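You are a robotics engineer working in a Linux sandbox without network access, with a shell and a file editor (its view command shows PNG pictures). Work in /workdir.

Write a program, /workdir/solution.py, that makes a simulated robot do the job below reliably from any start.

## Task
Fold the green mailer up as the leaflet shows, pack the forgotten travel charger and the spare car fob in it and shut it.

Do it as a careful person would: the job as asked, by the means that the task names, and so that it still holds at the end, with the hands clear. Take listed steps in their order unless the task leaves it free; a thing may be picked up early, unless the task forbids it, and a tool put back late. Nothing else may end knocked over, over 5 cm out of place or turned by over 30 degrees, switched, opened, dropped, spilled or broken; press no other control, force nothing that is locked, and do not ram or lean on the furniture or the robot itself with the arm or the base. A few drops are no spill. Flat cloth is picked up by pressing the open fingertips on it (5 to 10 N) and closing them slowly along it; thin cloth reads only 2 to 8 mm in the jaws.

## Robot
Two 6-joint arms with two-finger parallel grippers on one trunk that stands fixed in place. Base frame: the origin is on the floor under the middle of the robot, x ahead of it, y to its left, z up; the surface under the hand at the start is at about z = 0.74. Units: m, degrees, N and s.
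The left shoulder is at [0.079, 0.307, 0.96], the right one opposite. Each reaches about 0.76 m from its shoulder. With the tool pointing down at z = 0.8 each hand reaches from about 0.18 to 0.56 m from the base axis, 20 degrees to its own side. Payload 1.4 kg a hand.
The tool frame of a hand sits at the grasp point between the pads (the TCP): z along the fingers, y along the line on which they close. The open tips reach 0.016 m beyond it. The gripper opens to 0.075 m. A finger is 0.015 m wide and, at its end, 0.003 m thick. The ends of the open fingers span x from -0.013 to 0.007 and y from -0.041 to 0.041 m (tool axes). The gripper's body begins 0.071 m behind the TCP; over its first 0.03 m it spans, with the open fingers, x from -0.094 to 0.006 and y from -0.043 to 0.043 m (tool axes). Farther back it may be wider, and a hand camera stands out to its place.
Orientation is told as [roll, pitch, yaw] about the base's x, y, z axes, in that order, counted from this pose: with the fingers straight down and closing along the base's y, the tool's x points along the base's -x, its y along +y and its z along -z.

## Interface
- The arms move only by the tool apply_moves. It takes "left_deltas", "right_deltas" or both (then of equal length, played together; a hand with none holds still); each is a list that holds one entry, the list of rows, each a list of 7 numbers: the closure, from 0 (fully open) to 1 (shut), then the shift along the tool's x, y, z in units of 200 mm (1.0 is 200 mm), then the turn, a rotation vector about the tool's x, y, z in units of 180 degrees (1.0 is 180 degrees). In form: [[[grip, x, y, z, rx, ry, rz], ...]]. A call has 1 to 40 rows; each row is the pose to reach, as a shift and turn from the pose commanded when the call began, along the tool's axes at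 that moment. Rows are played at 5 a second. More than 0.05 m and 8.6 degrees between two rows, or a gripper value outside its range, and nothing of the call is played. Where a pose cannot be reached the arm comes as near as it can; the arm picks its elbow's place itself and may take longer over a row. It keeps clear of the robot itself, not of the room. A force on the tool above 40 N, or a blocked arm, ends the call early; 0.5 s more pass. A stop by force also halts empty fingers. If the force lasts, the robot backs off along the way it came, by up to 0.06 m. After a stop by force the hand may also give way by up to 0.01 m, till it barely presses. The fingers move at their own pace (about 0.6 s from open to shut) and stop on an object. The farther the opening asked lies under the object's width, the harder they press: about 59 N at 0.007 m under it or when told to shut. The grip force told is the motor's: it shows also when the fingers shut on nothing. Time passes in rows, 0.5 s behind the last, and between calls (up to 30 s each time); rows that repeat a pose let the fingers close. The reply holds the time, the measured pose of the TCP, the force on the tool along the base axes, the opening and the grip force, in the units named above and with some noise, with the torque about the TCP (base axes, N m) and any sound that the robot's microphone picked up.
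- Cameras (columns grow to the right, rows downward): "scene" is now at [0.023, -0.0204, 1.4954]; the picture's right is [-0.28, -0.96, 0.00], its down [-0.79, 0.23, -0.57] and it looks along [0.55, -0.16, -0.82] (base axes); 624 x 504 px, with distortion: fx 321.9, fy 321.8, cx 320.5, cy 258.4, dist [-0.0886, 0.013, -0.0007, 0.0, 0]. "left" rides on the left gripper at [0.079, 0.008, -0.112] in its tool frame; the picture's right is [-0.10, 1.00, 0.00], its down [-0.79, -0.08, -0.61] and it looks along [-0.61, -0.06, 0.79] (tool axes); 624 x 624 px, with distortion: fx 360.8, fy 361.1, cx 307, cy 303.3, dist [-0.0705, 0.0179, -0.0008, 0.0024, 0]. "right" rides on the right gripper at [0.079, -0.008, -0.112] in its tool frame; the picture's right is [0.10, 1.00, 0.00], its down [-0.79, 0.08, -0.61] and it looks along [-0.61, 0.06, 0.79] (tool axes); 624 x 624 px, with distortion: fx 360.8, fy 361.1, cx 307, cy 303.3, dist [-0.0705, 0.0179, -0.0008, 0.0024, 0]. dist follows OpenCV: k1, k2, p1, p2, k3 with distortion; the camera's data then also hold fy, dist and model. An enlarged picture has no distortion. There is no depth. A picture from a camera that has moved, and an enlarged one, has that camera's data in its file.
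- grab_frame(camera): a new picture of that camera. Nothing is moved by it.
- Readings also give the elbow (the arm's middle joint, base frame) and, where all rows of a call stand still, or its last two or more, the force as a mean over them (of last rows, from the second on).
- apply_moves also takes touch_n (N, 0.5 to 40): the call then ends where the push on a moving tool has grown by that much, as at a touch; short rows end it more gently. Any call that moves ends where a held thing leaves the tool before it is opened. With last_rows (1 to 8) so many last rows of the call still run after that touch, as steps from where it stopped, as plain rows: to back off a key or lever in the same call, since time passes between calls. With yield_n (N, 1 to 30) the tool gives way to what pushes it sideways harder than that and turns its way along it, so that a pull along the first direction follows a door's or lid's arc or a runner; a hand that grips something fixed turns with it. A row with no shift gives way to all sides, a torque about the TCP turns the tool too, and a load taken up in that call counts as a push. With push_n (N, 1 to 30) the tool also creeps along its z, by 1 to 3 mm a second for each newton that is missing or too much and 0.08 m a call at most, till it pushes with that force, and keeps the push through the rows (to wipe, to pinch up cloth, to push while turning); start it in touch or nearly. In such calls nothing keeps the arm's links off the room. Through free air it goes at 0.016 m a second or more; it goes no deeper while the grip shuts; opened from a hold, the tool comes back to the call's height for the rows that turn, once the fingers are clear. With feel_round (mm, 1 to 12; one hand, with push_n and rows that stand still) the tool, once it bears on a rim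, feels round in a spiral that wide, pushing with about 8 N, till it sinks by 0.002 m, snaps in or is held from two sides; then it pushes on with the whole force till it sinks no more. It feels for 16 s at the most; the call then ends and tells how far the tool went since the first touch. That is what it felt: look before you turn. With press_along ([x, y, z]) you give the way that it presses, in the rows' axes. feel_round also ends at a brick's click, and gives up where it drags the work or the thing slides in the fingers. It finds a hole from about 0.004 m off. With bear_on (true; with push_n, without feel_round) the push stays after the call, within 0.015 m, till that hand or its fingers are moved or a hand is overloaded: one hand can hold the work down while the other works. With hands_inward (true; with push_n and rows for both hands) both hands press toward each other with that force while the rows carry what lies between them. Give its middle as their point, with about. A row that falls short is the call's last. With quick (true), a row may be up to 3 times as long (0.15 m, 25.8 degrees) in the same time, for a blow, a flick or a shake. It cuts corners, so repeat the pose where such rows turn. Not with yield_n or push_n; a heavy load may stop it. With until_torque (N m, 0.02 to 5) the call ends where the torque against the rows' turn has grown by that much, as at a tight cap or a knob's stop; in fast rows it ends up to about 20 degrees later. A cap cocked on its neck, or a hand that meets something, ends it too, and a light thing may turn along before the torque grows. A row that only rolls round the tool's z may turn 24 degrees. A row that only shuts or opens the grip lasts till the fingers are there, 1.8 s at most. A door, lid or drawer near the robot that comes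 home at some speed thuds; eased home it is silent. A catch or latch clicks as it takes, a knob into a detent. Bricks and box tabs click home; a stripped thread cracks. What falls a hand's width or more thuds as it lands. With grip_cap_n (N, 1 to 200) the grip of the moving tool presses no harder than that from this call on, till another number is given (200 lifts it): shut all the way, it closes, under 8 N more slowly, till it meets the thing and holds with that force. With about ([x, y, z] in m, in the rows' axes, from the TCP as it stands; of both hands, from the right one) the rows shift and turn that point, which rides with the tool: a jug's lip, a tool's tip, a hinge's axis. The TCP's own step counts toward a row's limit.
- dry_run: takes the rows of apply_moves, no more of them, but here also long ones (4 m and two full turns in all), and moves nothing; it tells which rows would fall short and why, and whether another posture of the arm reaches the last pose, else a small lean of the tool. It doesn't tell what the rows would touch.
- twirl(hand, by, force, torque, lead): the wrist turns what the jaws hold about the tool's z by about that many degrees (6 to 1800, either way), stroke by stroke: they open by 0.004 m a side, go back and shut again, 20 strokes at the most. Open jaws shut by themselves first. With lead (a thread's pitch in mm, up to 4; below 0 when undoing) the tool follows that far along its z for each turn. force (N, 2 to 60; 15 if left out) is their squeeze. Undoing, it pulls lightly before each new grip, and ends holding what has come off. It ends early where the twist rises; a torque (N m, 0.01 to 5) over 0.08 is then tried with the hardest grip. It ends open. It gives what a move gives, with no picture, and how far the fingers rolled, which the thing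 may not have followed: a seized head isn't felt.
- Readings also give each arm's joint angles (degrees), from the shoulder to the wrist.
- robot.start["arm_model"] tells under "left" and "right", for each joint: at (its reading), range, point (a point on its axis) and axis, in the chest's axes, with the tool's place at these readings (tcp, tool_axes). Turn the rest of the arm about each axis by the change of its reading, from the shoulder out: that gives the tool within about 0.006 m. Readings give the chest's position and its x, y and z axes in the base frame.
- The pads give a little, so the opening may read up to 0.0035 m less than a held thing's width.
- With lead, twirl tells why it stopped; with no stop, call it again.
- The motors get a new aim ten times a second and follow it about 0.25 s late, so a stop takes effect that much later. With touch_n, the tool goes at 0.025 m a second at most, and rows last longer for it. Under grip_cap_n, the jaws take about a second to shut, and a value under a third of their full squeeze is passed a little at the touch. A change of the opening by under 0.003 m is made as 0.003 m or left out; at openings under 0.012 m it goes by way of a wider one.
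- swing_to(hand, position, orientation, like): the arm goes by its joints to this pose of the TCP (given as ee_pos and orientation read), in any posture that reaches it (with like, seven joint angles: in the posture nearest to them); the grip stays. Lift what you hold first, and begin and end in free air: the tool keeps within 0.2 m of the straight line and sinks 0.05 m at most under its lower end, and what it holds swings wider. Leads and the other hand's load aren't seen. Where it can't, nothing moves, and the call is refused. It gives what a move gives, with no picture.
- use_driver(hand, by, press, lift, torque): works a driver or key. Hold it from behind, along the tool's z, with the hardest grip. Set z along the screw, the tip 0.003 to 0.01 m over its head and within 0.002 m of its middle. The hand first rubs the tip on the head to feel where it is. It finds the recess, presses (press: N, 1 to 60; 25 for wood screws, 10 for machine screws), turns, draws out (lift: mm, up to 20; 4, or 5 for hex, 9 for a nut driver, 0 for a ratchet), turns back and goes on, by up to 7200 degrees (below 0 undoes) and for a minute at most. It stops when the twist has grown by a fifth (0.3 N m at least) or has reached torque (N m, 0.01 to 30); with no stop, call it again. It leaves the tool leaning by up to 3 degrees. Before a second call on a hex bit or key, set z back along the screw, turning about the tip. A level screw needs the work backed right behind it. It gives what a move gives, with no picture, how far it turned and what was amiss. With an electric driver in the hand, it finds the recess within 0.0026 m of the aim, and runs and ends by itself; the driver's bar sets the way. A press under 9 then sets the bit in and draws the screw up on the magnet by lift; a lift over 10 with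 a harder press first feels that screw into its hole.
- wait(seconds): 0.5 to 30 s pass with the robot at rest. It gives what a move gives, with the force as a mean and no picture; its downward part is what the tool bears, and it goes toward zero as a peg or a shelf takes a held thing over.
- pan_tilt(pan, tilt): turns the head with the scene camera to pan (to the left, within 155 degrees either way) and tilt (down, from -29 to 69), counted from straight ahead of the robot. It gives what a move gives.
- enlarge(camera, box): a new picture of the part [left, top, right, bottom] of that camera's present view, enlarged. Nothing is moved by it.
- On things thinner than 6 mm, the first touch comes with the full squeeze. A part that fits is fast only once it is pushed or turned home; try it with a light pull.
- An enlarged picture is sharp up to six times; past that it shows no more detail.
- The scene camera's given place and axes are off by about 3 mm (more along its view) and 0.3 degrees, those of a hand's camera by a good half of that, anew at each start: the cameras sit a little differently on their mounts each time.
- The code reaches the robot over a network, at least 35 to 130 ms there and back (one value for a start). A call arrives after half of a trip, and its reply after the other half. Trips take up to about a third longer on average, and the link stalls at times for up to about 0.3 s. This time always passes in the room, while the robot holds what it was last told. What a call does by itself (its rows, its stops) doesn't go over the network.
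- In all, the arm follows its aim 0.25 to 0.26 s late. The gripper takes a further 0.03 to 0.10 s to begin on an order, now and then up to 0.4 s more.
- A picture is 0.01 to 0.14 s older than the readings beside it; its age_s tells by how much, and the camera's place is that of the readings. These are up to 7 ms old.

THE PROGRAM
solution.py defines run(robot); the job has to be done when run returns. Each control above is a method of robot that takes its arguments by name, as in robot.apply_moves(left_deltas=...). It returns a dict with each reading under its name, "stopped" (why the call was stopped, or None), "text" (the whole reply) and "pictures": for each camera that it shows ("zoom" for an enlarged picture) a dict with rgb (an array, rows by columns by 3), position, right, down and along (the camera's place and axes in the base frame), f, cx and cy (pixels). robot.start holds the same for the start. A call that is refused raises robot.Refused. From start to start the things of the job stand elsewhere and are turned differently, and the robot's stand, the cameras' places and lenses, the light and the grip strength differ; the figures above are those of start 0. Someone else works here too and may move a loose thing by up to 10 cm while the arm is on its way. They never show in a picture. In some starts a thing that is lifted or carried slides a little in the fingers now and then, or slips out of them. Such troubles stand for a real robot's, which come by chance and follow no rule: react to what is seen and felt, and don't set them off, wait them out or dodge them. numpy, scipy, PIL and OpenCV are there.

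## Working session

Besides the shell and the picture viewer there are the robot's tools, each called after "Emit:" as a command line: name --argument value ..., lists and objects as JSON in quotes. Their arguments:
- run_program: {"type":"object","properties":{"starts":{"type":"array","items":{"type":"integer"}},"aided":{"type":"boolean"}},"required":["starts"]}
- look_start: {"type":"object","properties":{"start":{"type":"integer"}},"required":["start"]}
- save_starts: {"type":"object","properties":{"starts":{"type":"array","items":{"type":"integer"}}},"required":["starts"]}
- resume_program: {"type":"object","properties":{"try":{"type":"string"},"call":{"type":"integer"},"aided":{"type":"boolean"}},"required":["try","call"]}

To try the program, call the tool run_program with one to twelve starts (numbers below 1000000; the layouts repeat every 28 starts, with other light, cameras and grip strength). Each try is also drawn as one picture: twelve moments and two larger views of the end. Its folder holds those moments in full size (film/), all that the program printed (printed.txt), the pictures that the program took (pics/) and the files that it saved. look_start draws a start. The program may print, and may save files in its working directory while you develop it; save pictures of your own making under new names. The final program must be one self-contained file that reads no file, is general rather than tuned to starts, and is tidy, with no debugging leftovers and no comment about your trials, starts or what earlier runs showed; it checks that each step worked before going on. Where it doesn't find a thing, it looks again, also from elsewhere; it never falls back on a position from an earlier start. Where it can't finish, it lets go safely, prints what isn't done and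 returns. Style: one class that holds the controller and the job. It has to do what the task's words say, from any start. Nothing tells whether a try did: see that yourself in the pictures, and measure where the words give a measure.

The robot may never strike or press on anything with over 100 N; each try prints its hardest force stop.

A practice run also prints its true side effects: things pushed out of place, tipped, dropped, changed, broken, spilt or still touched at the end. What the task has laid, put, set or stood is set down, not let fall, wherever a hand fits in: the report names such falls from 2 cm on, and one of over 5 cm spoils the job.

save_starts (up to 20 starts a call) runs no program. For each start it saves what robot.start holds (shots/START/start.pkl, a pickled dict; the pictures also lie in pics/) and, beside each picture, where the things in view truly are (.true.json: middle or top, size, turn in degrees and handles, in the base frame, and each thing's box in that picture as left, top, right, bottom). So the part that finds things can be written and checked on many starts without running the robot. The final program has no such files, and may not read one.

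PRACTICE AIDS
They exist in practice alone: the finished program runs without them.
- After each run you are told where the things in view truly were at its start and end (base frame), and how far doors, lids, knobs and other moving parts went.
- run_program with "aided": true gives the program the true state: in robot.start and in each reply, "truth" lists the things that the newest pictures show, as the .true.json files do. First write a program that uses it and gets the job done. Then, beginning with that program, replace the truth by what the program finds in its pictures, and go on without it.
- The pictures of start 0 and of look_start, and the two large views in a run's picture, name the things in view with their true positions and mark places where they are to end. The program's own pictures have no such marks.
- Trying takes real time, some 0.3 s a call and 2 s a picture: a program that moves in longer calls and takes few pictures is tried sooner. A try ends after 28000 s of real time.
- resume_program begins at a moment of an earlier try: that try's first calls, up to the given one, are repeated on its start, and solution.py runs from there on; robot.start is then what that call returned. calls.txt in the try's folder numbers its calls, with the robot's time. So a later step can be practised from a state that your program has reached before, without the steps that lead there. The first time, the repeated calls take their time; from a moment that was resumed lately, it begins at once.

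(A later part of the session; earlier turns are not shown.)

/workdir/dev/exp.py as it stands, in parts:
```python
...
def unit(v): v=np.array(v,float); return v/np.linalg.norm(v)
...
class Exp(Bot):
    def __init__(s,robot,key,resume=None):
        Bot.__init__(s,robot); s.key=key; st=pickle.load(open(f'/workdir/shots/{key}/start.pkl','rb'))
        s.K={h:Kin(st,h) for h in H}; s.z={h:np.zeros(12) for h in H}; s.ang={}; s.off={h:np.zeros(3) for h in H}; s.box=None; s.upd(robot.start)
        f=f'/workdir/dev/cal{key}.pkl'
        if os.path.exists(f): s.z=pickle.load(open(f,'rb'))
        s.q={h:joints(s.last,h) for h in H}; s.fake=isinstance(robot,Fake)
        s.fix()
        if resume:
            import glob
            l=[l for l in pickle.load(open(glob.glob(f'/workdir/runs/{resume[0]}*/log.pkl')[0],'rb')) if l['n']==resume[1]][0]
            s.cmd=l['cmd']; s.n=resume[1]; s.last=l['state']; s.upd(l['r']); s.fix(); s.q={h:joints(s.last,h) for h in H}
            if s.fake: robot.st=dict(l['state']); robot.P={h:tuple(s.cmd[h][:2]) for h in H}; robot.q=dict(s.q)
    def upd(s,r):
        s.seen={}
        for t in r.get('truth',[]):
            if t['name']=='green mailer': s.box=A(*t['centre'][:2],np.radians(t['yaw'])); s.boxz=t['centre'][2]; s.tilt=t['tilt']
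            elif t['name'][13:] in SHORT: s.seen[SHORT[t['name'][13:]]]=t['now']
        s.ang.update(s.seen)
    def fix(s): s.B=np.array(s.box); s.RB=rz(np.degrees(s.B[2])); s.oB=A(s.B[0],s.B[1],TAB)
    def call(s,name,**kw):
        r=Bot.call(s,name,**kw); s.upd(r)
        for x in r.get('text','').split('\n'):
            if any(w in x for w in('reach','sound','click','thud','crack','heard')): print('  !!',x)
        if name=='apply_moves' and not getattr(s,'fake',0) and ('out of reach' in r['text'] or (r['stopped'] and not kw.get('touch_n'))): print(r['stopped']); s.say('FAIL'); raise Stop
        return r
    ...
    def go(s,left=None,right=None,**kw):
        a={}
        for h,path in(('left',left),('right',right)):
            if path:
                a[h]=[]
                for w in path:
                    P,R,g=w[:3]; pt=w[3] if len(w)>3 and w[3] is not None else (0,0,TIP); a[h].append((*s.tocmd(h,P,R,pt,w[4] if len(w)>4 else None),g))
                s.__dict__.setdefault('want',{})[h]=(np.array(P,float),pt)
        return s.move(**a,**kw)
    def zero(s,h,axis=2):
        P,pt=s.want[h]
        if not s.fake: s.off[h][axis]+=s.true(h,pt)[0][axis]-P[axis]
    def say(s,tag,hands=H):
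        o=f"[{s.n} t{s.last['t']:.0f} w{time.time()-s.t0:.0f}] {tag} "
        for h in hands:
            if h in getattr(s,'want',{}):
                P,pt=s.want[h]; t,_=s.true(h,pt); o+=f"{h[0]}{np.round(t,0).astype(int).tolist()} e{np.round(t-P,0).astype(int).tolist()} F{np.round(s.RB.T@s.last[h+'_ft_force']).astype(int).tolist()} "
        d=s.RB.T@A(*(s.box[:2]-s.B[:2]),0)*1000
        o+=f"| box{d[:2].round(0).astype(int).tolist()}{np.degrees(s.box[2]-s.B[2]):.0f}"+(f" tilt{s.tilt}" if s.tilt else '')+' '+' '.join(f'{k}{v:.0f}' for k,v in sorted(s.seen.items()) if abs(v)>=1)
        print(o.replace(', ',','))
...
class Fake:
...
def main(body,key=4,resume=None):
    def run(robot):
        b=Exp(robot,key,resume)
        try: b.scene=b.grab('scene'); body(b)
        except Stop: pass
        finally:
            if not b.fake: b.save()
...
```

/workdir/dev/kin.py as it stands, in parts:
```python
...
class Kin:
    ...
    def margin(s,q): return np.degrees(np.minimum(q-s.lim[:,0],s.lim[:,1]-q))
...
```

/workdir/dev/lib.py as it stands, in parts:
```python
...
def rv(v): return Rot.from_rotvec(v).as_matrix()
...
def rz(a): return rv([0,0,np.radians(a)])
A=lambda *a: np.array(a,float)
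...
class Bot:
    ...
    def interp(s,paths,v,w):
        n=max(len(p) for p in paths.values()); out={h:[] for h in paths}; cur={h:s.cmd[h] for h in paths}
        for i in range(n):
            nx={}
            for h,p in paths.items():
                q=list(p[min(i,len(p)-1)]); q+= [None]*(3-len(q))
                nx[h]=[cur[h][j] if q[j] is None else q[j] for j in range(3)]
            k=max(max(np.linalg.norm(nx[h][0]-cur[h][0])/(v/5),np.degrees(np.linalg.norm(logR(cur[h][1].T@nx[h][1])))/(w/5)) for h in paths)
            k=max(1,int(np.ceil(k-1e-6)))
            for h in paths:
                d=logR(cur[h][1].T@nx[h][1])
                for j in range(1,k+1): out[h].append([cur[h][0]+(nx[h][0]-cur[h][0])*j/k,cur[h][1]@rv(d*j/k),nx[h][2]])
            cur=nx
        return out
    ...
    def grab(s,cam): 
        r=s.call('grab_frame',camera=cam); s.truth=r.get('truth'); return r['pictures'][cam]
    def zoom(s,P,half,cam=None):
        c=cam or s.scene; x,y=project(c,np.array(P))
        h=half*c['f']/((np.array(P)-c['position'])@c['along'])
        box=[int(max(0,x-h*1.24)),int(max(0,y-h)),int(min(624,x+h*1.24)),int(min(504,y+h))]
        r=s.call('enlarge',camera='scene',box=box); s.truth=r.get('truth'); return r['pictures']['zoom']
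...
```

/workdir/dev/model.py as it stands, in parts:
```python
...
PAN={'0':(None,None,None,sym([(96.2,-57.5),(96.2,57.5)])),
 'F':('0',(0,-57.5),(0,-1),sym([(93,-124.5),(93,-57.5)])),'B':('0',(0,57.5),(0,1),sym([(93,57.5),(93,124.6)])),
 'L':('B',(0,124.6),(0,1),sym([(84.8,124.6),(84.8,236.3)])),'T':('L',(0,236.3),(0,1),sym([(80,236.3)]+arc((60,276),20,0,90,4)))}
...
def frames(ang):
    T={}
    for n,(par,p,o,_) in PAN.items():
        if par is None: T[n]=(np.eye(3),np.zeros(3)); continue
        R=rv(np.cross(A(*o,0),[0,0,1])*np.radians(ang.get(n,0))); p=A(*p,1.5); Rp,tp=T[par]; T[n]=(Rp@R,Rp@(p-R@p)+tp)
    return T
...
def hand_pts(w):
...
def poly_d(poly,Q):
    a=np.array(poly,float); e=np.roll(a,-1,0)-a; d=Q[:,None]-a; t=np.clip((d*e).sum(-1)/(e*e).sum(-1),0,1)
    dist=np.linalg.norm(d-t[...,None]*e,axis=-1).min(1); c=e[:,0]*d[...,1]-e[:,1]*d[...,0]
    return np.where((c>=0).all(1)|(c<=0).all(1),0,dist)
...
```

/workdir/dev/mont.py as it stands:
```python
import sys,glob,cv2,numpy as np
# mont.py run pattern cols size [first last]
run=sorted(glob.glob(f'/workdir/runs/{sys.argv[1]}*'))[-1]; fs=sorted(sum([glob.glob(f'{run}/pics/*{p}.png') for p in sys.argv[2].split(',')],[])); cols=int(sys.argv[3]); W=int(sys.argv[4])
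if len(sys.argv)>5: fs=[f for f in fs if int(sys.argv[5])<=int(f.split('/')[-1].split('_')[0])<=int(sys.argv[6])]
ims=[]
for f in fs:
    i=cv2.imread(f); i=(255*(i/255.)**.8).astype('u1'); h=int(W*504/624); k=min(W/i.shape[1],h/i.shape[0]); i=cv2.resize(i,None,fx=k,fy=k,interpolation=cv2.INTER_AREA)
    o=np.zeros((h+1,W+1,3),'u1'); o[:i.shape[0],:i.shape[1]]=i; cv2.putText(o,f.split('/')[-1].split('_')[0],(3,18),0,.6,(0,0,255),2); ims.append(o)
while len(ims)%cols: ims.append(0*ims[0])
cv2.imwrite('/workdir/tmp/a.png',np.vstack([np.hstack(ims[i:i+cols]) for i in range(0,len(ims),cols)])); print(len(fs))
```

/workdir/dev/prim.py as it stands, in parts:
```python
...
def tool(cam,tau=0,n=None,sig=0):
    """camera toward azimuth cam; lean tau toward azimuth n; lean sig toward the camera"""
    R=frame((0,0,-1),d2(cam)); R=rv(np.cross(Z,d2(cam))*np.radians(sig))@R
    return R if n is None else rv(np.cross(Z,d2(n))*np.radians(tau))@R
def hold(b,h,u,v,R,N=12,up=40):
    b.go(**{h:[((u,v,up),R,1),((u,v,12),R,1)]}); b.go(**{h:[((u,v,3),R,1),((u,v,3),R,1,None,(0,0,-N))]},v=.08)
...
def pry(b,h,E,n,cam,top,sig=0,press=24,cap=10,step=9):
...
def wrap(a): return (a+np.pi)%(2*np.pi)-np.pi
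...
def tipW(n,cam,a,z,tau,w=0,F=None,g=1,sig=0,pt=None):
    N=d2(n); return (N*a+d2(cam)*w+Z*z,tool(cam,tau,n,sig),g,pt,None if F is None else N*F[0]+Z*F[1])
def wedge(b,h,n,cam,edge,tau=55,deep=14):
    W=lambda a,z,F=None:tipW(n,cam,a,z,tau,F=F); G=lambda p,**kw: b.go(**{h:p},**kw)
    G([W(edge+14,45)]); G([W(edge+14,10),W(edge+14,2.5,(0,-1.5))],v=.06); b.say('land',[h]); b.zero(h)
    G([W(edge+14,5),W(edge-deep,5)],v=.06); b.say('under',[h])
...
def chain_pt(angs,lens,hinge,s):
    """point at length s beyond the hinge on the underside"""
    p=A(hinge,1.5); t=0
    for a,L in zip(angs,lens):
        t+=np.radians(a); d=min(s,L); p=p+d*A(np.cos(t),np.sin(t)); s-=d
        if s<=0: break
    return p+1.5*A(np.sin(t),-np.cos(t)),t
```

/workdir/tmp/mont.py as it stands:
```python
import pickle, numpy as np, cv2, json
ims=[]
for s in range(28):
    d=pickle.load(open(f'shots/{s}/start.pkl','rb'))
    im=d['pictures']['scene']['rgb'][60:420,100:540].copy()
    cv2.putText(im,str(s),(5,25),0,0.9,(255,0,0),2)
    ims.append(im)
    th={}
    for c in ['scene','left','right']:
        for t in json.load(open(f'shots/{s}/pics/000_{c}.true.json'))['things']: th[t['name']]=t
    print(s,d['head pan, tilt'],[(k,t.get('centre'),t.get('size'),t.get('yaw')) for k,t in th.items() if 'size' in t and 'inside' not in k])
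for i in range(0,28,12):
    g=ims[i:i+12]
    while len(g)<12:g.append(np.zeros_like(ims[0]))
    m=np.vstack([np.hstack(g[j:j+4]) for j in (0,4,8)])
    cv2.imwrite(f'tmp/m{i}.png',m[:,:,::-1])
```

```bash
cd /workdir; python3 - <<'E'
s=open('dev/exp.py').read()
s=s.replace("r=Bot.call(s,name,**kw); s.upd(r)","r=Bot.call(s,name,**kw); s.upd(r); s.log[-1].update(off={h:s.off[h].copy() for h in H},box=s.box,B=s.B,ang=dict(s.ang))")
s=s.replace("s.upd(l['r']); s.fix();","s.upd(l['r']); s.off=l.get('off',s.off); s.ang.update(l.get('ang',{})); s.box=l.get('B',s.box); s.fix(); s.box=l.get('box',s.box);")
open('dev/exp.py','w').write(s)
E
cat > solution.py <<'E'
import sys; sys.path.insert(0,'/workdir/dev')
from prim import *
def body(b):
    b.fix()
    def P(angs,s,tau,F=0):
        p,t=chain_pt(angs,(67,112,60),57.5,s); return tipW(90,0,*p,tau,F=F*A(-np.sin(t),np.cos(t)))
    T=lambda a,z,t:tipW(90,0,a,z,t)
    b.go(right=[P((3,3,14),222,62,.3),P((9,9,15),212,72,.4)],v=.08); b.say('p1')
    b.go(right=[T(222,62,78),T(195,62,78)],v=.08); b.say('p2')
    b.go(right=[T(170,45,75)],v=.08); b.say('p2b'); b.zoom(b.oB+A(0,-.1,.05),.2)
    b.go(right=[T(140,22,72)],v=.08); b.say('p2c')
    b.go(right=[T(105,13,69)],v=.08); b.say('p2d'); b.zoom(b.oB+A(0,-.1,.05),.2)
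    b.go(right=[P((30,),52,72,1),P((50,),52,74,1.8)],v=.08); b.say('p2e')
    if not b.fake and b.ang['L']>40: raise Stop
    b.go(right=[P((70,),52,70,2.5),P((90,),52,60,3.2)],v=.08); b.say('p3')
    b.go(right=[P((a,0,0),52,t,a/28) for a,t in((110,54),(125,49),(142,45))],v=.08); b.say('p4'); b.zoom(b.oB+A(0,0,.05),.2)
    b.call('wait',seconds=8); b.say('held')
    b.go(right=[P((a,0,0),52,t) for a,t in((125,49),(100,56),(75,65),(55,70))],v=.1); b.say('back');  b.zoom(b.oB+A(0,0,.05),.2)
run=main(body,26,('027',40))
if __name__=='__main__':
    os.chdir('/tmp'); run(Fake(26))
E
python3 solution.py | grep -E "IK|reach|Error|back"
```

```text
[54 t65 w0] back r[-1,88,43] e[-1,0,0] F[0,4,0] | box[0,0]0 L1 T14
```

Emit:
resume_program --try "027_start26" --call 40 --aided true

```text
start 26: the program ran to its end; ended at 75 s after 15 calls; force stops 0; side effects: lp box is still touched; picture: runs/028_start26/film.png
truly, at the start (base frame, m): green mailer middle [0.391, 0.058, 0.741], turned -167.0 degrees; forgotten travel charger middle [0.384, 0.519, 0.75], turned 21.0 degrees; green mailer inside top [0.392, 0.054, 0.743], turned -167.0 degrees; spare car fob middle [0.504, -0.335, 0.748], turned 76.0 degrees; green mailer tuck flap middle [0.449, -0.202, 0.741], turned to -0.0 degrees (shut 90.0, open 0.0); green mailer right lid wing middle [0.323, -0.143, 0.741], turned to 0.0 degrees (shut 90.0, open 0.0); green mailer lid middle [0.43, -0.119, 0.741], turned to -0.0 degrees (shut 90.0, open 0.0)
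truly, at the end (base frame, m): green mailer middle [0.381, 0.067, 0.741], turned -178.0 degrees; green mailer inside top [0.381, 0.063, 0.743], turned -178.0 degrees; spare car fob middle [0.504, -0.335, 0.748], turned 76.0 degrees; green mailer lid middle [0.385, -0.078, 0.828], turned to 10.5 degrees (shut 90.0, open 0.0); green mailer back wall middle [0.383, -0.017, 0.763], turned to 40.1 degrees (shut 90.0, open 0.0); green mailer front wall middle [0.379, 0.157, 0.742], turned to 0.6 degrees (shut 90.0, open 0.0); green mailer right lid wing middle [0.275, -0.081, 0.828], turned to 0.2 degrees (shut 90.0, open 0.0); green mailer left lid wing middle [0.495, -0.074, 0.828], turned to 0.2 degrees (shut 90.0, open 0.0); green mailer tuck flap middle [0.387, -0.127, 0.898], turned to 12.0 degrees (shut 90.0, open 0.0); green mailer right back ear middle [0.265, -0.019, 0.762], turned to 0.3 degrees (shut 90.0, open 0.0); green mailer left front ear middle [0.497, 0.16, 0.742], turned to 0.1 degrees (shut 90.0, open 0.0); green mailer right front ear middle [0.26, 0.153, 0.742], turned to 0.1 degrees (shut 90.0, open 0.0); green mailer left back ear middle [0.502, -0.012, 0.762], turned to 0.1 degrees (shut 90.0, open 0.0); green mailer left outer wall middle [0.511, 0.07, 0.742], turned to 0.2 degrees (shut 90.0, open 0.0); green mailer right outer wall middle [0.251, 0.063, 0.742], turned to 0.1 degrees (shut 90.0, open 0.0); green mailer left wall top middle [0.548, 0.071, 0.742], turned to -0.0 degrees (shut 90.0, open 0.0)
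truly, parts that move: green mailer tuck flap turns from 90 (shut) to 0 (open) degrees: -0 at the start, -0 to 30.9 on the way, 12 at the end; green mailer right lid wing turns from 90 (shut) to 0 (open) degrees: 0 at the start, 0 to 0.2 on the way, 0.2 at the end; green mailer lid turns from 90 (shut) to 0 (open) degrees: -0 at the start, -0.1 to 34.6 on the way, 10.5 at the end; green mailer front wall turns from 90 (shut) to 0 (open) degrees: -0 at the start, -0 to 2.8 on the way, 0.6 at the end; green mailer back wall turns from 90 (shut) to 0 (open) degrees: -0 at the start, -0 to 83.4 on the way, 40.1 at the end; green mailer right back ear turns from 90 (shut) to 0 (open) degrees: 0.3 at the start, 0.3 to 0.3 on the way, 0.3 at the end; green mailer left front ear turns from 90 (shut) to 0 (open) degrees: 0.1 at the start, 0 to 0.1 on the way, 0.1 at the end; green mailer right front ear turns from 90 (shut) to 0 (open) degrees: 0 at the start, 0 to 0.1 on the way, 0.1 at the end
[42 t54 w5] p1 r[0,262,61] e[0,3,-2] F[-3,2,-2] | box[0,0]0 tilt2 B9 F2 L7 T15
[43 t55 w9] p2 r[1,202,57] e[1,7,-5] F[2,1,2] | box[0,-2]0 tilt3 B13 F3 L10 T9
[44 t56 w12] p2b r[-9,187,45] e[-9,17,0] F[0,11,3] | box[-3,-16]1 B11 L15 T14
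[46 t58 w16] p2c r[-5,143,24] e[-5,3,2] F[-1,3,0] | box[-2,-26]0 B14 L16 T16
[47 t59 w19] p2d r[-4,116,20] e[-4,11,7] F[1,8,2] | box[-1,-26]0 B7 L35 T12
[49 t61 w23] p2e r[-2,97,35] e[-2,5,-5] F[-2,3,-4] | box[-1,-29]-1 B26 L17 T12
[50 t62 w26] p3 r[-2,63,56] e[-2,4,2] F[0,6,1] | box[-1,-29]-1 B58 L13 T12
[51 t64 w29] p4 r[6,29,21] e[6,12,-14] F[3,6,2] | box[-1,-29]-1 B83 L13
[53 t72 w44] held r[6,29,21] e[6,12,-14] F[1,6,1] | box[-1,-29]-1 B83 L13
[54 t74 w49] back r[0,88,44] e[0,0,0] F[0,1,0] | box[-1,-29]0 B40 L10 T12
```

```bash
cd /workdir; python3 dev/mont.py 028 zoom 2 700; ls runs/028_start26/film
```

```text
4
00_24s.png
01_30s.png
02_37s.png
03_37s.png
04_42s.png
05_48s.png
06_52s.png
07_58s.png
08_64s.png
09_64s.png
10_72s.png
11_75s.png
```

View /workdir/tmp/a.png

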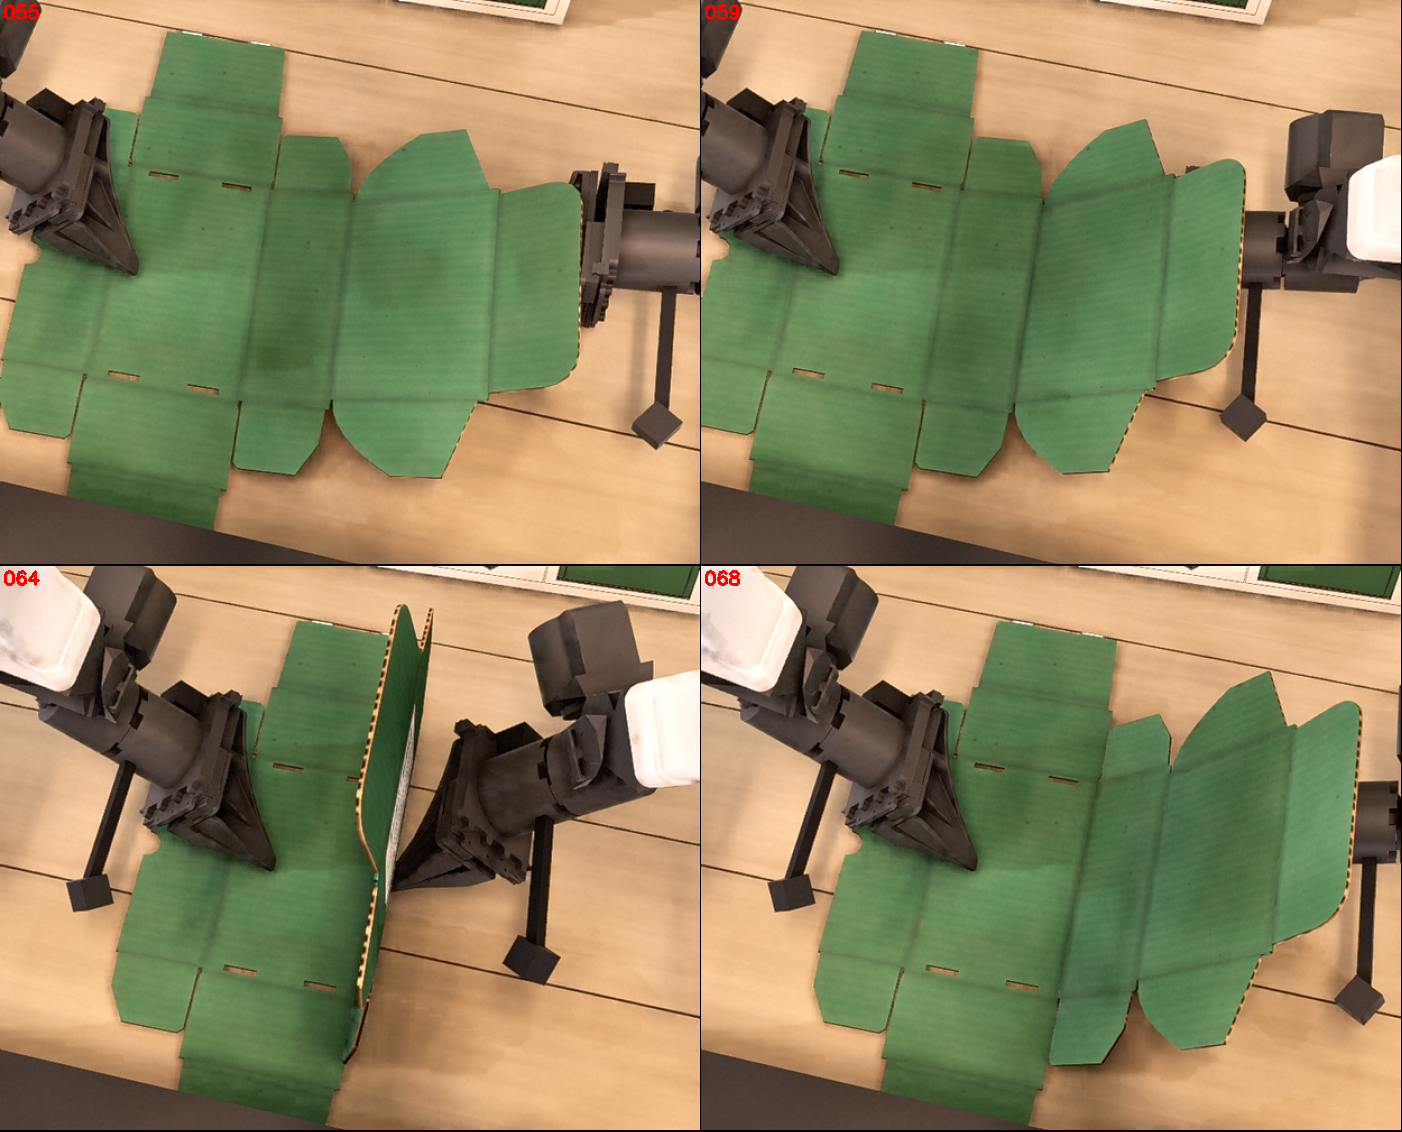

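```bash
cd /workdir; cat > solution.py <<'E'
import sys; sys.path.insert(0,'/workdir/dev')
from prim import *
def body(b):
    b.fix()
    def P(angs,s,tau,F=0):
        p,t=chain_pt(angs,(67,112,60),57.5,s); return tipW(90,0,*p,tau,F=F*A(-np.sin(t),np.cos(t)))
    T=lambda a,z,t:tipW(90,0,a,z,t)
    b.go(right=[P((3,3,14),222,62,.3),P((10,9,15),212,72,.4)],v=.1); b.say('p1')
    b.go(right=[T(222,74,80),T(190,78,80)],v=.1); b.say('p2')
    b.go(right=[P((40,20),156,78,.6),P((60,25),162,74,.8),P((80,30),168,70,1)],v=.12); b.say('p3')
    b.go(right=[P((55,20),160,72),P((30,8),150,78)],v=.15); b.say('p4')
    b.go(right=[T(150,48,76),T(108,17,70)],v=.1); b.say('in'); b.zoom(b.oB+A(0,-.1,.05),.2)
    b.go(right=[P((35,),52,72,.5),P((50,),52,74,1.3)],v=.08); b.say('p2e')
    if not b.fake and b.ang['L']>40: raise Stop
    b.go(right=[P((70,),52,70,2.5),P((90,),52,60,3.2)],v=.08); b.say('p3')
    b.go(right=[P((a,0,0),52,t,a/28) for a,t in((110,54),(125,49),(142,45))],v=.08); b.say('p4'); b.zoom(b.oB+A(0,0,.05),.2)
    b.call('wait',seconds=8); b.say('held')
    b.go(right=[P((a,0,0),52,t) for a,t in((125,49),(100,56),(75,65),(55,70))],v=.1); b.say('back');  b.zoom(b.oB+A(0,0,.05),.2)
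run=main(body,26,('027',40))
if __name__=='__main__':
    os.chdir('/tmp'); run(Fake(26))
E
python3 solution.py | grep -E "IK|reach|Error|back"
```

```text
[53 t67 w0] back r[-1,88,43] e[-1,0,0] F[0,4,0] | box[0,0]0 L1 T14
```

Emit:
resume_program --try "027_start26" --call 40 --aided true

```text
start 26: the program ran to its end; ended at 76 s after 14 calls; force stops 0; side effects: lp box is still touched; picture: runs/029_start26/film.png
truly, at the start (base frame, m): green mailer middle [0.391, 0.058, 0.741], turned -167.0 degrees; forgotten travel charger middle [0.384, 0.519, 0.75], turned 21.0 degrees; green mailer inside top [0.392, 0.054, 0.743], turned -167.0 degrees; spare car fob middle [0.504, -0.335, 0.748], turned 76.0 degrees; green mailer tuck flap middle [0.449, -0.202, 0.741], turned to -0.0 degrees (shut 90.0, open 0.0); green mailer right lid wing middle [0.323, -0.143, 0.741], turned to 0.0 degrees (shut 90.0, open 0.0); green mailer lid middle [0.43, -0.119, 0.741], turned to -0.0 degrees (shut 90.0, open 0.0)
truly, at the end (base frame, m): green mailer middle [0.381, 0.039, 0.741], turned -178.0 degrees; green mailer inside top [0.381, 0.035, 0.743], turned -178.0 degrees; spare car fob middle [0.504, -0.335, 0.748], turned 76.0 degrees; green mailer front wall middle [0.378, 0.129, 0.742], turned to 1.3 degrees (shut 90.0, open 0.0); green mailer back wall middle [0.384, -0.026, 0.774], turned to 77.5 degrees (shut 90.0, open 0.0); green mailer lid middle [0.384, -0.044, 0.862], turned to 1.3 degrees (shut 90.0, open 0.0); green mailer right back ear middle [0.265, -0.031, 0.773], turned to -1.2 degrees (shut 90.0, open 0.0); green mailer left front ear middle [0.496, 0.132, 0.742], turned to 0.0 degrees (shut 90.0, open 0.0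); green mailer right front ear middle [0.26, 0.124, 0.742], turned to 0.0 degrees (shut 90.0, open 0.0); green mailer left back ear middle [0.502, -0.022, 0.773], turned to -1.2 degrees (shut 90.0, open 0.0); green mailer right lid wing middle [0.275, -0.048, 0.862], turned to 0.2 degrees (shut 90.0, open 0.0); green mailer left lid wing middle [0.494, -0.04, 0.862], turned to 0.2 degrees (shut 90.0, open 0.0); green mailer left outer wall middle [0.511, 0.043, 0.742], turned to 0.0 degrees (shut 90.0, open 0.0); green mailer right outer wall middle [0.251, 0.034, 0.742], turned to 0.0 degrees (shut 90.0, open 0.0); green mailer tuck flap middle [0.385, -0.055, 0.946], turned to 11.6 degrees (shut 90.0, open 0.0); green mailer left wall top middle [0.548, 0.045, 0.742], turned to 0.0 degrees (shut 90.0, open 0.0)
truly, parts that move: green mailer tuck flap turns from 90 (shut) to 0 (open) degrees: -0 at the start, -0 to 15.2 on the way, 11.6 at the end; green mailer right lid wing turns from 90 (shut) to 0 (open) degrees: 0 at the start, 0 to 0.2 on the way, 0.2 at the end; green mailer lid turns from 90 (shut) to 0 (open) degrees: -0 at the start, -0 to 9.5 on the way, 1.3 at the end; green mailer front wall turns from 90 (shut) to 0 (open) degrees: 0.1 at the start, 0.1 to 6.6 on the way, 1.3 at the end; green mailer left front ear turns from 90 (shut) to 0 (open) degrees: 0 at the start, 0 to 0 on the way, 0 at the end; green mailer right front ear turns from 90 (shut) to 0 (open) degrees: 0 at the start, 0 to 0 on the way, 0 at the end; green mailer left outer wall turns from 90 (shut) to 0 (open) degrees: 0.1 at the start, 0 to 1.2 on the way, 0 at the end; green mailer right outer wall turns from 90 (shut) to 0 (open) degrees: 0 at the start, 0 to 1.2 on the way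, 0 at the end
[42 t54 w4] p1 r[0,261,64] e[0,3,-2] F[2,-1,1] | box[0,0]0 tilt2 B9 F2 L8 T15
[43 t55 w7] p2 r[1,194,71] e[1,4,-7] F[-1,3,-1] | box[0,-1]0 tilt7 B13 F7 L9 T12
[44 t57 w12] p3 r[2,38,158] e[2,2,-5] F[1,2,1] | box[0,-1]0 tilt5 B87 F5 L10 LO1 RO1 T12
[45 t59 w16] p4 r[2,181,85] e[2,-1,0] F[2,-1,1] | box[0,0]0 B36 F1 L2 T12
[46 t61 w19] in r[-3,108,20] e[-3,0,3] F[0,1,1] | box[0,0]0 B38 F1 L2 T12
[48 t62 w23] p2e r[0,93,38] e[0,1,-3] F[0,1,-3] | box[0,0]0 B51 F1 L1 T12
[49 t64 w25] p3 r[1,60,52] e[1,1,-2] F[0,3,-1] | box[0,0]0 tilt1 B86 F1 L1 T12
[50 t65 w29] p4 r[4,23,32] e[4,5,-2] F[1,5,4] | box[0,0]0 B136 F1 L1 LBE-2 RBE-2 T12
[52 t74 w47] held r[4,23,32] e[4,5,-3] F[1,4,4] | box[0,-1]0 B136 F1 L1 LBE-3 RBE-3 T12
[53 t76 w52] back r[0,89,44] e[0,0,0] F[2,1,2] | box[0,-1]0 B78 F1 L1 LBE-1 RBE-1 T12
```

```bash
cd /workdir
python3 - <<'E'
import sys; sys.path.insert(0,'/workdir/dev')
from prim import *; from model import *
import model
st=model._st; m=st['arm_model']['right']
for k in m: print(k,np.round(m[k],3).tolist())
K=model._K['right']; p,R,J,P,W=K.fk(K.q0,True); print(p); print(((P-p)@R*1000).round(0)); print((W@R).round(2)); print(st['right_elbow'])
E
```

```text
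at [13.01, 9.39, 0.0, 100.92, 69.88, 89.76, 13.07]
range [[-148.0, 173.0], [-88.0, 118.0], [0.0, 0.0], [2.0, 175.0], [-88.0, 88.0], [2.0, 178.0], [-118.0, 118.0]]
point [[0.06, -0.3, -0.041], [0.08, -0.296, 0.0], [0.08, -0.296, 0.0], [0.121, -0.286, 0.26], [0.366, -0.229, 0.232], [0.404, -0.221, 0.158], [0.365, -0.229, 0.122]]
axis [[0.0, 0.0, 1.0], [-0.225, 0.974, 0.0], [0.0, 0.0, 0.0], [-0.225, 0.974, 0.0], [-0.225, 0.974, 0.0], [-0.974, -0.225, 0.003], [-0.004, 0.003, -1.0]]Traceback (most recent call last):
  File "<stdin>", line 5, in <module>
    return _wrapfunc(a, 'round', decimals=decimals, out=out)
    return _wrapit(obj, method, *args, **kwds)
    result = getattr(arr, method)(*args, **kwds)
numpy._core._exceptions._UFuncOutputCastingError: Cannot cast ufunc 'multiply' output from dtype('float64') to dtype('bool') with casting rule 'same_kind'
```

```bash
cd /workdir; python3 - <<'E'
import sys; sys.path.insert(0,'/workdir/dev')
from prim import *; from model import *
import model
st=model._st
K=model._K['right']; p,R,J,P,W=K.fk(K.q0,True); print(p); print(((P-p)@R*1000).round(0)); print((W@R).round(2)); print(st['right_elbow'])
E
ls runs/029_start26/film
```

```text
[ 0.3208 -0.2289  0.9516]
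[[ 260.  -71.   33.]
 [ 241.  -67.   -8.]
 [ 200.  -56. -268.]
 [ -44.    0. -240.]
 [ -82.    9. -166.]
 [ -44.    0. -131.]]
[[ 0.    0.   -1.  ]
 [ 0.23  0.97  0.  ]
 [ 0.23  0.97  0.  ]
 [ 0.23  0.97  0.  ]
 [ 0.97 -0.23  0.  ]
 [ 0.   -0.    1.  ]]
[0.1208, -0.2862, 1.2199]
00_51s.png
01_51s.png
02_52s.png
03_52s.png
04_57s.png
05_57s.png
06_64s.png
07_64s.png
08_74s.png
09_74s.png
10_76s.png
11_76s.png
```

View /workdir/runs/029_start26/film/11_76s.png

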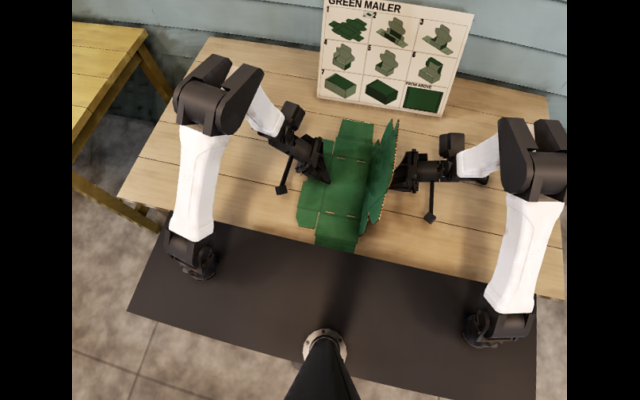

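```bash
cd /workdir; cat >> dev/model.py <<'E'
from scipy.spatial import cKDTree
def tube(a,b,r):
    d=unit(b-a); e=unit(np.cross(d,[.3,.5,.8])); f=np.cross(d,e)
    return np.array([a+(b-a)*t+r*(np.cos(x)*e+np.sin(x)*f) for t in np.linspace(0,1,int(np.linalg.norm(b-a)/.015)+2) for x in np.arange(0,6.28,.5)])
_HP={}
def arm_cloud(K,q,w):
    p,R,J,P,W=K.fk(q,True); w=round(w/5)*5
    if w not in _HP: X,L=hand_pts(w); k=(L!='wrist')|(X[:,2]>-170); _HP[w]=(X[k],L[k])
    X,L=_HP[w]; j5=p+R@A(-.044,0,-.166); o=unit(P[4]-j5)
    parts=[('fore',tube(P[2],P[3],.036)),('j4',tube(P[3]-.045*W[3],P[3]+.045*W[3],.034)),('j45',tube(P[3],j5,.033)),('motor',tube(j5,j5+.085*o,.033))]
    return np.vstack([p+X@R.T/1000]+[x for _,x in parts]),np.concatenate([L]+[[n]*len(x) for n,x in parts])
def audit(b,rows):
    hits={}; T=frames(b.ang)
    def note(k,d,i):
        if k not in hits or d<hits[k][0]: hits[k]=(d,i)
    n=len(next(iter(rows.values()))); fq=b.__dict__.setdefault('aq',dict(b.q)); fw=b.__dict__.setdefault('aw',{h:75*(1-b.cmd[h][2]) for h in H})
    for i in range(n):
        C={}
        for h in H:
            if h in rows: p,R,g=rows[h][i]; fq[h],_=b.K[h].ik(p,R,fq[h]); fw[h]=75*(1-g)
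            C[h]=arm_cloud(b.K[h],fq[h],fw[h])
            if h not in rows: continue
            Xw,L=C[h]; X=(Xw-b.oB)@b.RB*1000
            k=(Xw[:,2]<.9)&(Xw[:,2]>.78)
            if k.any() and Xw[k,0].min()<.165: note(h[0]+':plate',(Xw[k,0].min()-.15)*1000,i)
            j=np.where(np.isin(L,('tip','fin')),1e3,X[:,2]).argmin()
            if X[j,2]<8: note(f'{h[0]}:table/{L[j]}',X[j,2],i)
            for nm,(R,t) in T.items():
                Y=(X-t)@R; k=np.abs(Y[:,2]-1.5)<14
                if not k.any(): continue
                d=np.hypot(poly_d(PAN[nm][3],Y[k,:2]),Y[k,2]-1.5)-1.5
                for part in set(L[k][d<8]): note(f'{h[0]}:{nm}/{part}',d[L[k]==part].min(),i)
        d,j=cKDTree(C['left'][0]).query(C['right'][0]); m=d.argmin()
        if d[m]<.03: note(f"arms {C['left'][1][j[m]]}/{C['right'][1][m]}",d[m]*1000,i)
    if hits: print(f'  near[{b.n+1}/{n}]',' '.join(f'{k}:{d:.0f}@{i}' for k,(d,i) in hits.items()))
E
python3 - <<'E'
s=open('/workdir/dev/exp.py').read()
s=s.replace("""        a={}
        for h,path in(('left',left),('right',right)):
            if path:
                a[h]=[]""","""        a={}
        if s.fake and os.environ.get('AUDIT'):
            import model
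            ideal=s.__dict__.setdefault('ideal',dict(s.cmd)); keep=s.cmd; s.cmd=ideal
            pa={h:[(s.oB+s.RB@np.array(w[0])/1000-s.RB@w[1]@np.array(w[3] if len(w)>3 and w[3] is not None else (0,0,TIP)),s.RB@w[1],w[2]) for w in p] for h,p in(('left',left),('right',right)) if p}
            rows=s.interp(pa,.06,25); s.cmd=keep; model.audit(s,rows)
            for h in rows: ideal[h]=rows[h][-1]
        for h,path in(('left',left),('right',right)):
            if path:
                a[h]=[]""")
s=s.replace("    def zero(s,h,axis=2):","""    def expect(s,**k):
        if s.fake: s.ang.update(k)
    def zero(s,h,axis=2):""")
s=s.replace("        s.ang.update(s.seen)\n","        if not getattr(s,'fake',0): s.ang.update(s.seen)\n")
s=s.replace("        s.seen={}\n","        s.seen={}\n        if getattr(s,'fake',0) and getattr(s,'live',0): return\n")
s=s.replace("        try: b.scene=b.grab('scene'); body(b)","        b.live=1\n        try: b.scene=b.grab('scene'); body(b)")
open('/workdir/dev/exp.py','w').write(s)
E
cat > solution.py <<'E'
import sys; sys.path.insert(0,'/workdir/dev')
from prim import *
def body(b):
    b.fix(); b.expect(B=80,L=1,T=12)
    RH=tool(0,sig=25)
    b.go(right=[tipW(90,0,170,60,65),tipW(90,0,190,180,30),((30,160,275),tool(0,sig=10),1)],left=[((0,-45,30),tool(0,52,-90),1),((0,-100,70),tool(0,30,-90),0),((0,-95,60),tool(0,10,-90),0)],v=.2)
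    pry(b,'left',(0+25,-124.5),-90,0,24,step=12); b.grab('scene'); b.fix(); b.expect(F=12)
    b.go(left=[tipW(-90,0,140,60,55,25)],right=[((30,15,275),tool(0,sig=10),1)])
    b.go(right=[((30,15,150),RH,1)])
    hold(b,'right',30,22,RH,12); b.say('hold')
    wedge(b,'left',-90,0,124.5,deep=14,w=25)
    def P(a,tau,F=0):
        p,t=chain_pt((a,),(67,),57.5,54); return tipW(-90,0,*p,tau,25,F=F*A(-np.sin(t),np.cos(t)))
    b.go(left=[P(15,58,.3),P(30,62,1),P(50,62,1.8)],v=.08); b.say('p1')
    b.go(left=[P(70,60,2.5),P(90,56,3.2)],v=.08); b.say('p2'); b.expect(F=140)
    b.go(left=[P(a,t,a/28) for a,t in((110,54),(125,52),(147,50))],v=.08); b.say('p3'); b.zoom(b.oB+A(0,0,.05),.2)
    b.call('wait',seconds=8); b.say('held'); b.expect(F=80)
    b.go(left=[P(a,t) for a,t in((125,50),(100,54),(75,55),(55,55))],v=.1); b.say('back')
run=main(body,26,('029',53))
if __name__=='__main__':
    os.chdir('/tmp'); run(Fake(26))
E
sed -i 's/def wedge(b,h,n,cam,edge,tau=55,deep=14):/def wedge(b,h,n,cam,edge,tau=55,deep=14,w=0):/; s/W=lambda a,z,F=None:tipW(n,cam,a,z,tau,F=F)/W=lambda a,z,F=None:tipW(n,cam,a,z,tau,w,F=F)/' dev/prim.py
AUDIT=1 python3 solution.py | grep -E "IK|reach|Error|back|near"
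```

```text
  near[55/28] l:table/body:5@0 l:F/fin:-1@1 l:0/fin:1@2 l:0/tip:-1@3 l:F/tip:-1@3
  near[57/3] l:F/tip:6@1
  near[58/2] l:F/tip:-1@1 l:F/fin:7@1
  near[59/3] l:0/tip:-0@2 l:F/tip:-1@2 l:F/fin:6@2
  near[60/3] l:F/tip:-1@0
  near[61/4] l:F/tip:-1@1 l:0/tip:-1@2
  near[62/3] l:0/tip:-1@2 l:L/motor:-1@2 l:T/motor:-1@2 l:T/j4:-0@2 l:T/j45:4@2 l:LW/motor:4@2
  near[63/3] l:0/tip:-1@0 l:L/motor:0@1 l:T/j4:1@0 l:T/motor:0@0
  near[64/7] l:0/tip:-1@2 l:0/fin:3@0 l:F/tip:8@0
  IK? right [ 30  15 275] [ 47.  54.  11. 106.  95.  45.] 0.012552269906585022
  !! out of reach ('right', array([0.351, 0.031, 1.034]), array([ 47.,  62.,  -6., 115.,  95.,  45.]))
  IK? right [ 30  15 150] [ 51.  98. -58. 121. 107.  48.] 7.958363600089233e-08
  !! out of reach ('right', array([0.349, 0.035, 0.909]), array([ 51.,  98., -58., 121., 107.,  48.]))
  near[68/13] r:L/body:6@12 r:0/tip:6@12 r:T/j4:1@12
  IK? right [30 22 40] [ 51. 120. -72. 114. 107.  47.] 1.1131000037044414e-07
  IK? right [30 22 12] [ 51. 125. -74. 110. 107.  47.] 1.2173611531337995e-07
  !! out of reach ('right', array([0.351, 0.03 , 0.77 ]), array([ 51., 125., -74., 110., 107.,  47.]))
  near[69/2] r:0/tip:-1@0 r:L/body:4@0 r:T/j4:1@0
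  IK? right [30 22  3] [ 51. 127. -74. 109. 107.  47.] 1.252187990134643e-07
  IK? right [30 22  3] [ 51. 130. -72. 112. 105.  47.] 1.2521280721411763e-07
  !! out of reach ('right', array([0.328, 0.007, 0.724]), array([ 51., 130., -72., 112., 105.,  47.]))
  near[72/4] l:F/tip:-1@3 l:F/fin:-0@3
  near[73/5] l:F/tip:-1@0 l:F/fin:-0@0
  near[75/6] l:F/tip:-1@5 arms tip/fin:25@5 l:F/fin:4@5
  near[78/8] l:F/fin:-1@2 arms tip/fin:29@0 l:F/tip:-1@4
[78 t106 w2] back l[25,-90,45] e[0,0,0] F[0,-2,11] r[56,45,-33] e[26,23,-36] F[2,1,2] | box[0,0]0 
```

```bash
cd /workdir; cat > tmp/w5.py <<'E'
import sys; sys.path.insert(0,'/workdir/dev')
from prim import *; from model import *
import model
K=model._K['right']
def ev(W,ang,xc,yc=.04,yaw=-180,h='right',w=0):
    K=model._K[h]; RB=rz(yaw); R=RB@W[1]; o=A(xc,yc,TAB); p=o+RB@np.array(W[0])/1000-R@np.array(W[3] if len(W)>3 and W[3] is not None else (0,0,TIP)); q,e=K.ik(p,R,it=80)
    Xw,L=arm_cloud(K,q,w); X=(Xw-o)@RB*1000; best=(99,'')
    for nm,(R,t) in frames(ang).items():
        Y=(X-t)@R; d=np.hypot(poly_d(PAN[nm][3],Y[:,:2]),Y[:,2]-1.5)-1.5
        if nm=='0': d=np.where(np.isin(L,('tip','fin')),99,d)
        best=min(best,(int(d.min()),nm+'/'+L[d.argmin()]))
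    return (-99 if e>1e-3 else int(K.margin(q).min())),best,Xw[:,0][np.isin(L,('cam','body'))].min()
if __name__=='__main__':
  ang=dict(B=80,L=1,T=12,F=12)
  for xc in (.38,.43):
    for u,z,sig,tau in ((30,265,35,0),(30,265,35,20),(60,265,45,0),(120,210,35,0),(120,220,45,0),(110,230,35,10)):
        r=[ev(((u,v,z),tool(0,tau,90,sig),1),ang,xc) for v in (160,120,80,40,10)]
        print(xc,u,z,sig,tau,min(x[0] for x in r),min(x[1] for x in r),round(min(x[2] for x in r),3))
    for u,sig,v in ((25,35,15),(25,42,15),(10,42,18)):
        print(' down',u,sig,[ev(((u,v,z),tool(0,0,90,sig),1),ang,xc)[:2] for z in (230,150,80,3)])
E
python3 tmp/w5.py
```

```text
0.38 30 265 35 0 22 (22, 'T/tip') 0.19
0.38 30 265 35 20 47 (21, 'T/tip') 0.19
0.38 60 265 45 0 31 (22, 'T/tip') 0.152
0.38 120 210 35 0 30 (33, 'T/tip') 0.1
0.38 120 220 45 0 34 (35, 'T/tip') 0.092
0.38 110 230 35 10 39 (27, 'T/tip') 0.11
 down 25 35 [(31, (59, 'T/fin')), (49, (24, 'T/body')), (59, (22, 'L/body')), (59, (5, 'T/j4'))]
 down 25 42 [(39, (57, 'T/fin')), (53, (24, 'T/body')), (53, (20, 'RW/body')), (53, (8, 'B/body'))]
 down 10 42 [(40, (55, 'T/fin')), (54, (21, 'T/body')), (54, (17, 'L/body')), (54, (5, 'B/body'))]
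0.43 30 265 35 0 22 (22, 'T/tip') 0.24
0.43 30 265 35 20 47 (21, 'T/tip') 0.24
0.43 60 265 45 0 35 (22, 'T/tip') 0.202
0.43 120 210 35 0 34 (33, 'T/tip') 0.15
0.43 120 220 45 0 40 (35, 'T/tip') 0.142
0.43 110 230 35 10 42 (27, 'T/tip') 0.16
 down 25 35 [(31, (59, 'T/fin')), (49, (24, 'T/body')), (62, (22, 'L/body')), (62, (9, 'T/j4'))]
 down 25 42 [(41, (57, 'T/fin')), (56, (24, 'T/body')), (56, (20, 'RW/body')), (56, (8, 'B/body'))]
 down 10 42 [(41, (55, 'T/fin')), (57, (21, 'T/body')), (57, (17, 'L/body')), (57, (5, 'B/body'))]
```

```bash
cd /workdir; python3 - <<'E'
s=open('/workdir/dev/lib.py').read()
s=s.replace("cur[h][1]@rv(d*j/k),nx[h][2]])","cur[h][1]@rv(d*j/k),cur[h][2]+(nx[h][2]-cur[h][2])*j/k if getattr(s,'smooth',0) else nx[h][2]])")
open('/workdir/dev/lib.py','w').write(s)
E
cat >> dev/prim.py <<'E'
def back_wall(b):
    b.go(right=[tipW(90,0,310,60,55)],left=[((0,-45,60),tool(0,52,-90),1)])
    hold(b,'left',0,-42,tool(0,52,-90),10); b.say('hold')
    wedge(b,'right',90,0,296,deep=16)
    def P(angs,s,tau,F=0):
        p,t=chain_pt(angs,(67,112,60),57.5,s); return tipW(90,0,*p,tau,F=F*A(-np.sin(t),np.cos(t)))
    T=lambda a,z,t:tipW(90,0,a,z,t)
    b.go(right=[P((3,3,14),222,62,.3),P((10,9,15),212,72,.4),T(222,74,80),T(190,78,80)],v=.1); b.say('p2')
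    b.go(right=[P((40,20),156,78,.6),P((60,25),162,74,.8),P((80,30),168,70,1)],v=.12); b.say('p3')
    b.go(right=[P((55,20),160,72),P((30,8),150,78),T(150,48,76),T(108,17,70)],v=.12); b.say('in')
    b.go(right=[P((35,),52,72,.5),P((50,),52,74,1.3),P((70,),52,70,2.5),P((90,),52,60,3.2)]+[P((a,0,0),52,t,a/26) for a,t in((110,54),(125,49),(147,45))],v=.08); b.say('p4')
    b.call('wait',seconds=8); b.say('held')
    b.go(right=[P((a,0,0),52,t) for a,t in((125,49),(100,56),(75,65),(55,70))],v=.1); b.say('back'); b.expect(B=80,L=1)
def front_wall(b):
    RH=tool(0,sig=40)
    b.go(right=[tipW(90,0,170,60,65),((20,190,180),tool(0,30,90,20),1),((30,160,265),tool(0,10,90,35),1),((30,10,265),tool(0,sig=35),1),((20,10,150),RH,1)],left=[((0,-45,30),tool(0,52,-90),1),((0,-60,60),tool(0,55,-90),1),tipW(-90,0,140,60,55,20)],v=.2)
    hold(b,'right',20,15,RH,12); b.say('hold')
    wedge(b,'left',-90,0,124.5,deep=14,w=25)
    def P(a,tau,F=0):
        p,t=chain_pt((a,),(67,),57.5,54); return tipW(-90,0,*p,tau,25,F=F*A(-np.sin(t),np.cos(t)))
    b.go(left=[P(15,58,.3),P(30,62,1),P(50,62,1.8)],v=.08); b.say('p1')
    b.go(left=[P(70,60,2.5),P(90,56,3.2)],v=.08); b.say('p2'); b.expect(F=140)
    b.go(left=[P(a,t,a/26) for a,t in((110,54),(125,52),(147,50))],v=.08); b.say('p3')
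    b.call('wait',seconds=8); b.say('held'); b.expect(F=82)
    b.go(left=[P(a,t) for a,t in((125,50),(100,54),(75,55),(55,55))],v=.1); b.say('back')
def pinchW(h,z=42,g=1,u=30,sig=35,F=None): return ((SG[h]*u,-57.5,z),tool(90-SG[h]*90,sig=sig),g,None,F)
def moved_W(W,R,c,d=0): return (R@(np.array(W[0],float)-c)+c+d,R@W[1],*W[2:])
def turn(b,goal):
    b.go(right=[((20,10,40),tool(0,sig=40),1),((25,0,100),tool(0,sig=35),.3),pinchW('right',100,.3),pinchW('right',42,.3)],left=[tipW(-90,0,160,80,45),((40,-260,200),tool(0,10,-90),1)],v=.15)
    b.go(right=[pinchW('right')]*4,grip_cap_n=200); b.say('pinch'); print(b.last['right_grip_width'])
    da=np.degrees(wrap(np.radians(goal[2])-b.B[2])); d=b.RB.T@(A(*goal[:2],TAB)-b.oB)*1000
    b.go(right=[moved_W(pinchW('right',44),rz(da*t),0,d*t) for t in np.linspace(0,1,7)],v=.1,w=30); b.say('turned')
    if b.fake: b.box=A(*goal[:2],np.radians(goal[2]))
    b.grab('scene'); b.fix(); print(b.B)
E
cat > solution.py <<'E'
import sys; sys.path.insert(0,'/workdir/dev')
from prim import *
def body(b):
    b.fix()
    b.go(left=[((25,-100,70),tool(0,10,-90),0)],right=[((0,250,80),tool(0,10,90),0)])
    pry(b,'left',(25,-124.5),-90,0,24,step=12); b.grab('scene'); b.fix(); b.expect(F=12)
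    pry(b,'right',(0,296),90,0,24,step=12); b.grab('scene'); b.fix(); b.expect(T=12)
    back_wall(b); b.grab('scene'); b.fix()
    front_wall(b); b.grab('scene'); b.fix()
    turn(b,(.39,0,-90)); b.zoom(b.oB+A(0,0,.05),.25)
run=main(body,26,('026',22))
if __name__=='__main__':
    os.chdir('/tmp'); run(Fake(26))
E
AUDIT=1 python3 solution.py | grep -E "IK|reach|Error|back|near|turned|File" | tail -22
```

```text
  near[40/4] r:L/tip:-1@1 r:T/tip:-1@0
  near[41/3] r:L/tip:-1@2
  near[42/3] r:L/tip:-1@0
  near[43/7] r:L/fin:3@0 r:L/tip:-1@2
  near[46/5] l:0/tip:7@4
  near[47/2] l:0/fin:4@0 l:0/tip:-1@0 l:F/fin:5@0 l:F/tip:6@0
  near[50/4] r:T/tip:-1@3 r:T/fin:-1@3
  near[51/12] r:T/fin:5@0 r:T/tip:3@0
  near[53/26] r:L/body:3@25 r:LW/body:3@25 r:table/body:6@25
[56 t68 w3] back l[14,-61,-34] e[14,-19,-37] F[2,-1,0] r[-1,88,43] e[-1,0,0] F[0,0,0] | box[0,0]0 
  near[58/49] l:0/fin:8@0 l:0/tip:1@0 l:F/tip:8@0
  near[59/13] r:0/tip:5@12
  near[60/2] r:0/fin:5@0 r:0/tip:-1@0
  near[63/4] l:F/tip:-1@3 l:F/fin:-0@3
  near[64/5] l:F/fin:-0@0 l:F/tip:-1@0
  near[66/6] arms tip/fin:18@5 l:F/tip:-1@5 l:F/fin:4@5
  near[68/8] l:F/fin:-1@3 arms tip/fin:22@0 l:F/tip:-1@4
[68 t86 w5] back l[25,-90,45] e[0,0,0] F[2,-1,0] r[64,57,-42] e[44,42,-45] F[0,0,0] | box[0,0]0 
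  near[70/31] r:0/tip:1@0
  near[71/4] r:F/fin:-1@0 r:F/tip:1@0
  near[72/19] r:F/fin:-0@0 r:F/tip:1@0 r:RW/cam:5@8 r:L/body:-1@18 r:RW/stick:-1@9 r:RW/body:-1@16 r:T/j45:-1@16 r:T/wrist:-1@16 r:T/motor:-1@17 r:L/fin:-1@18 r:L/wrist:-1@17 r:RW/wrist:-0@13 r:RW/fin:-1@15 r:B/fin:-1@17 r:B/tip:-1@17 r:T/body:4@18
[72 t95 w6] turned l[40,-260,200] e[0,0,0] F[2,-1,0] r[52,63,44] e[0,0,0] F[0,0,0] | box[0,0]0 
```

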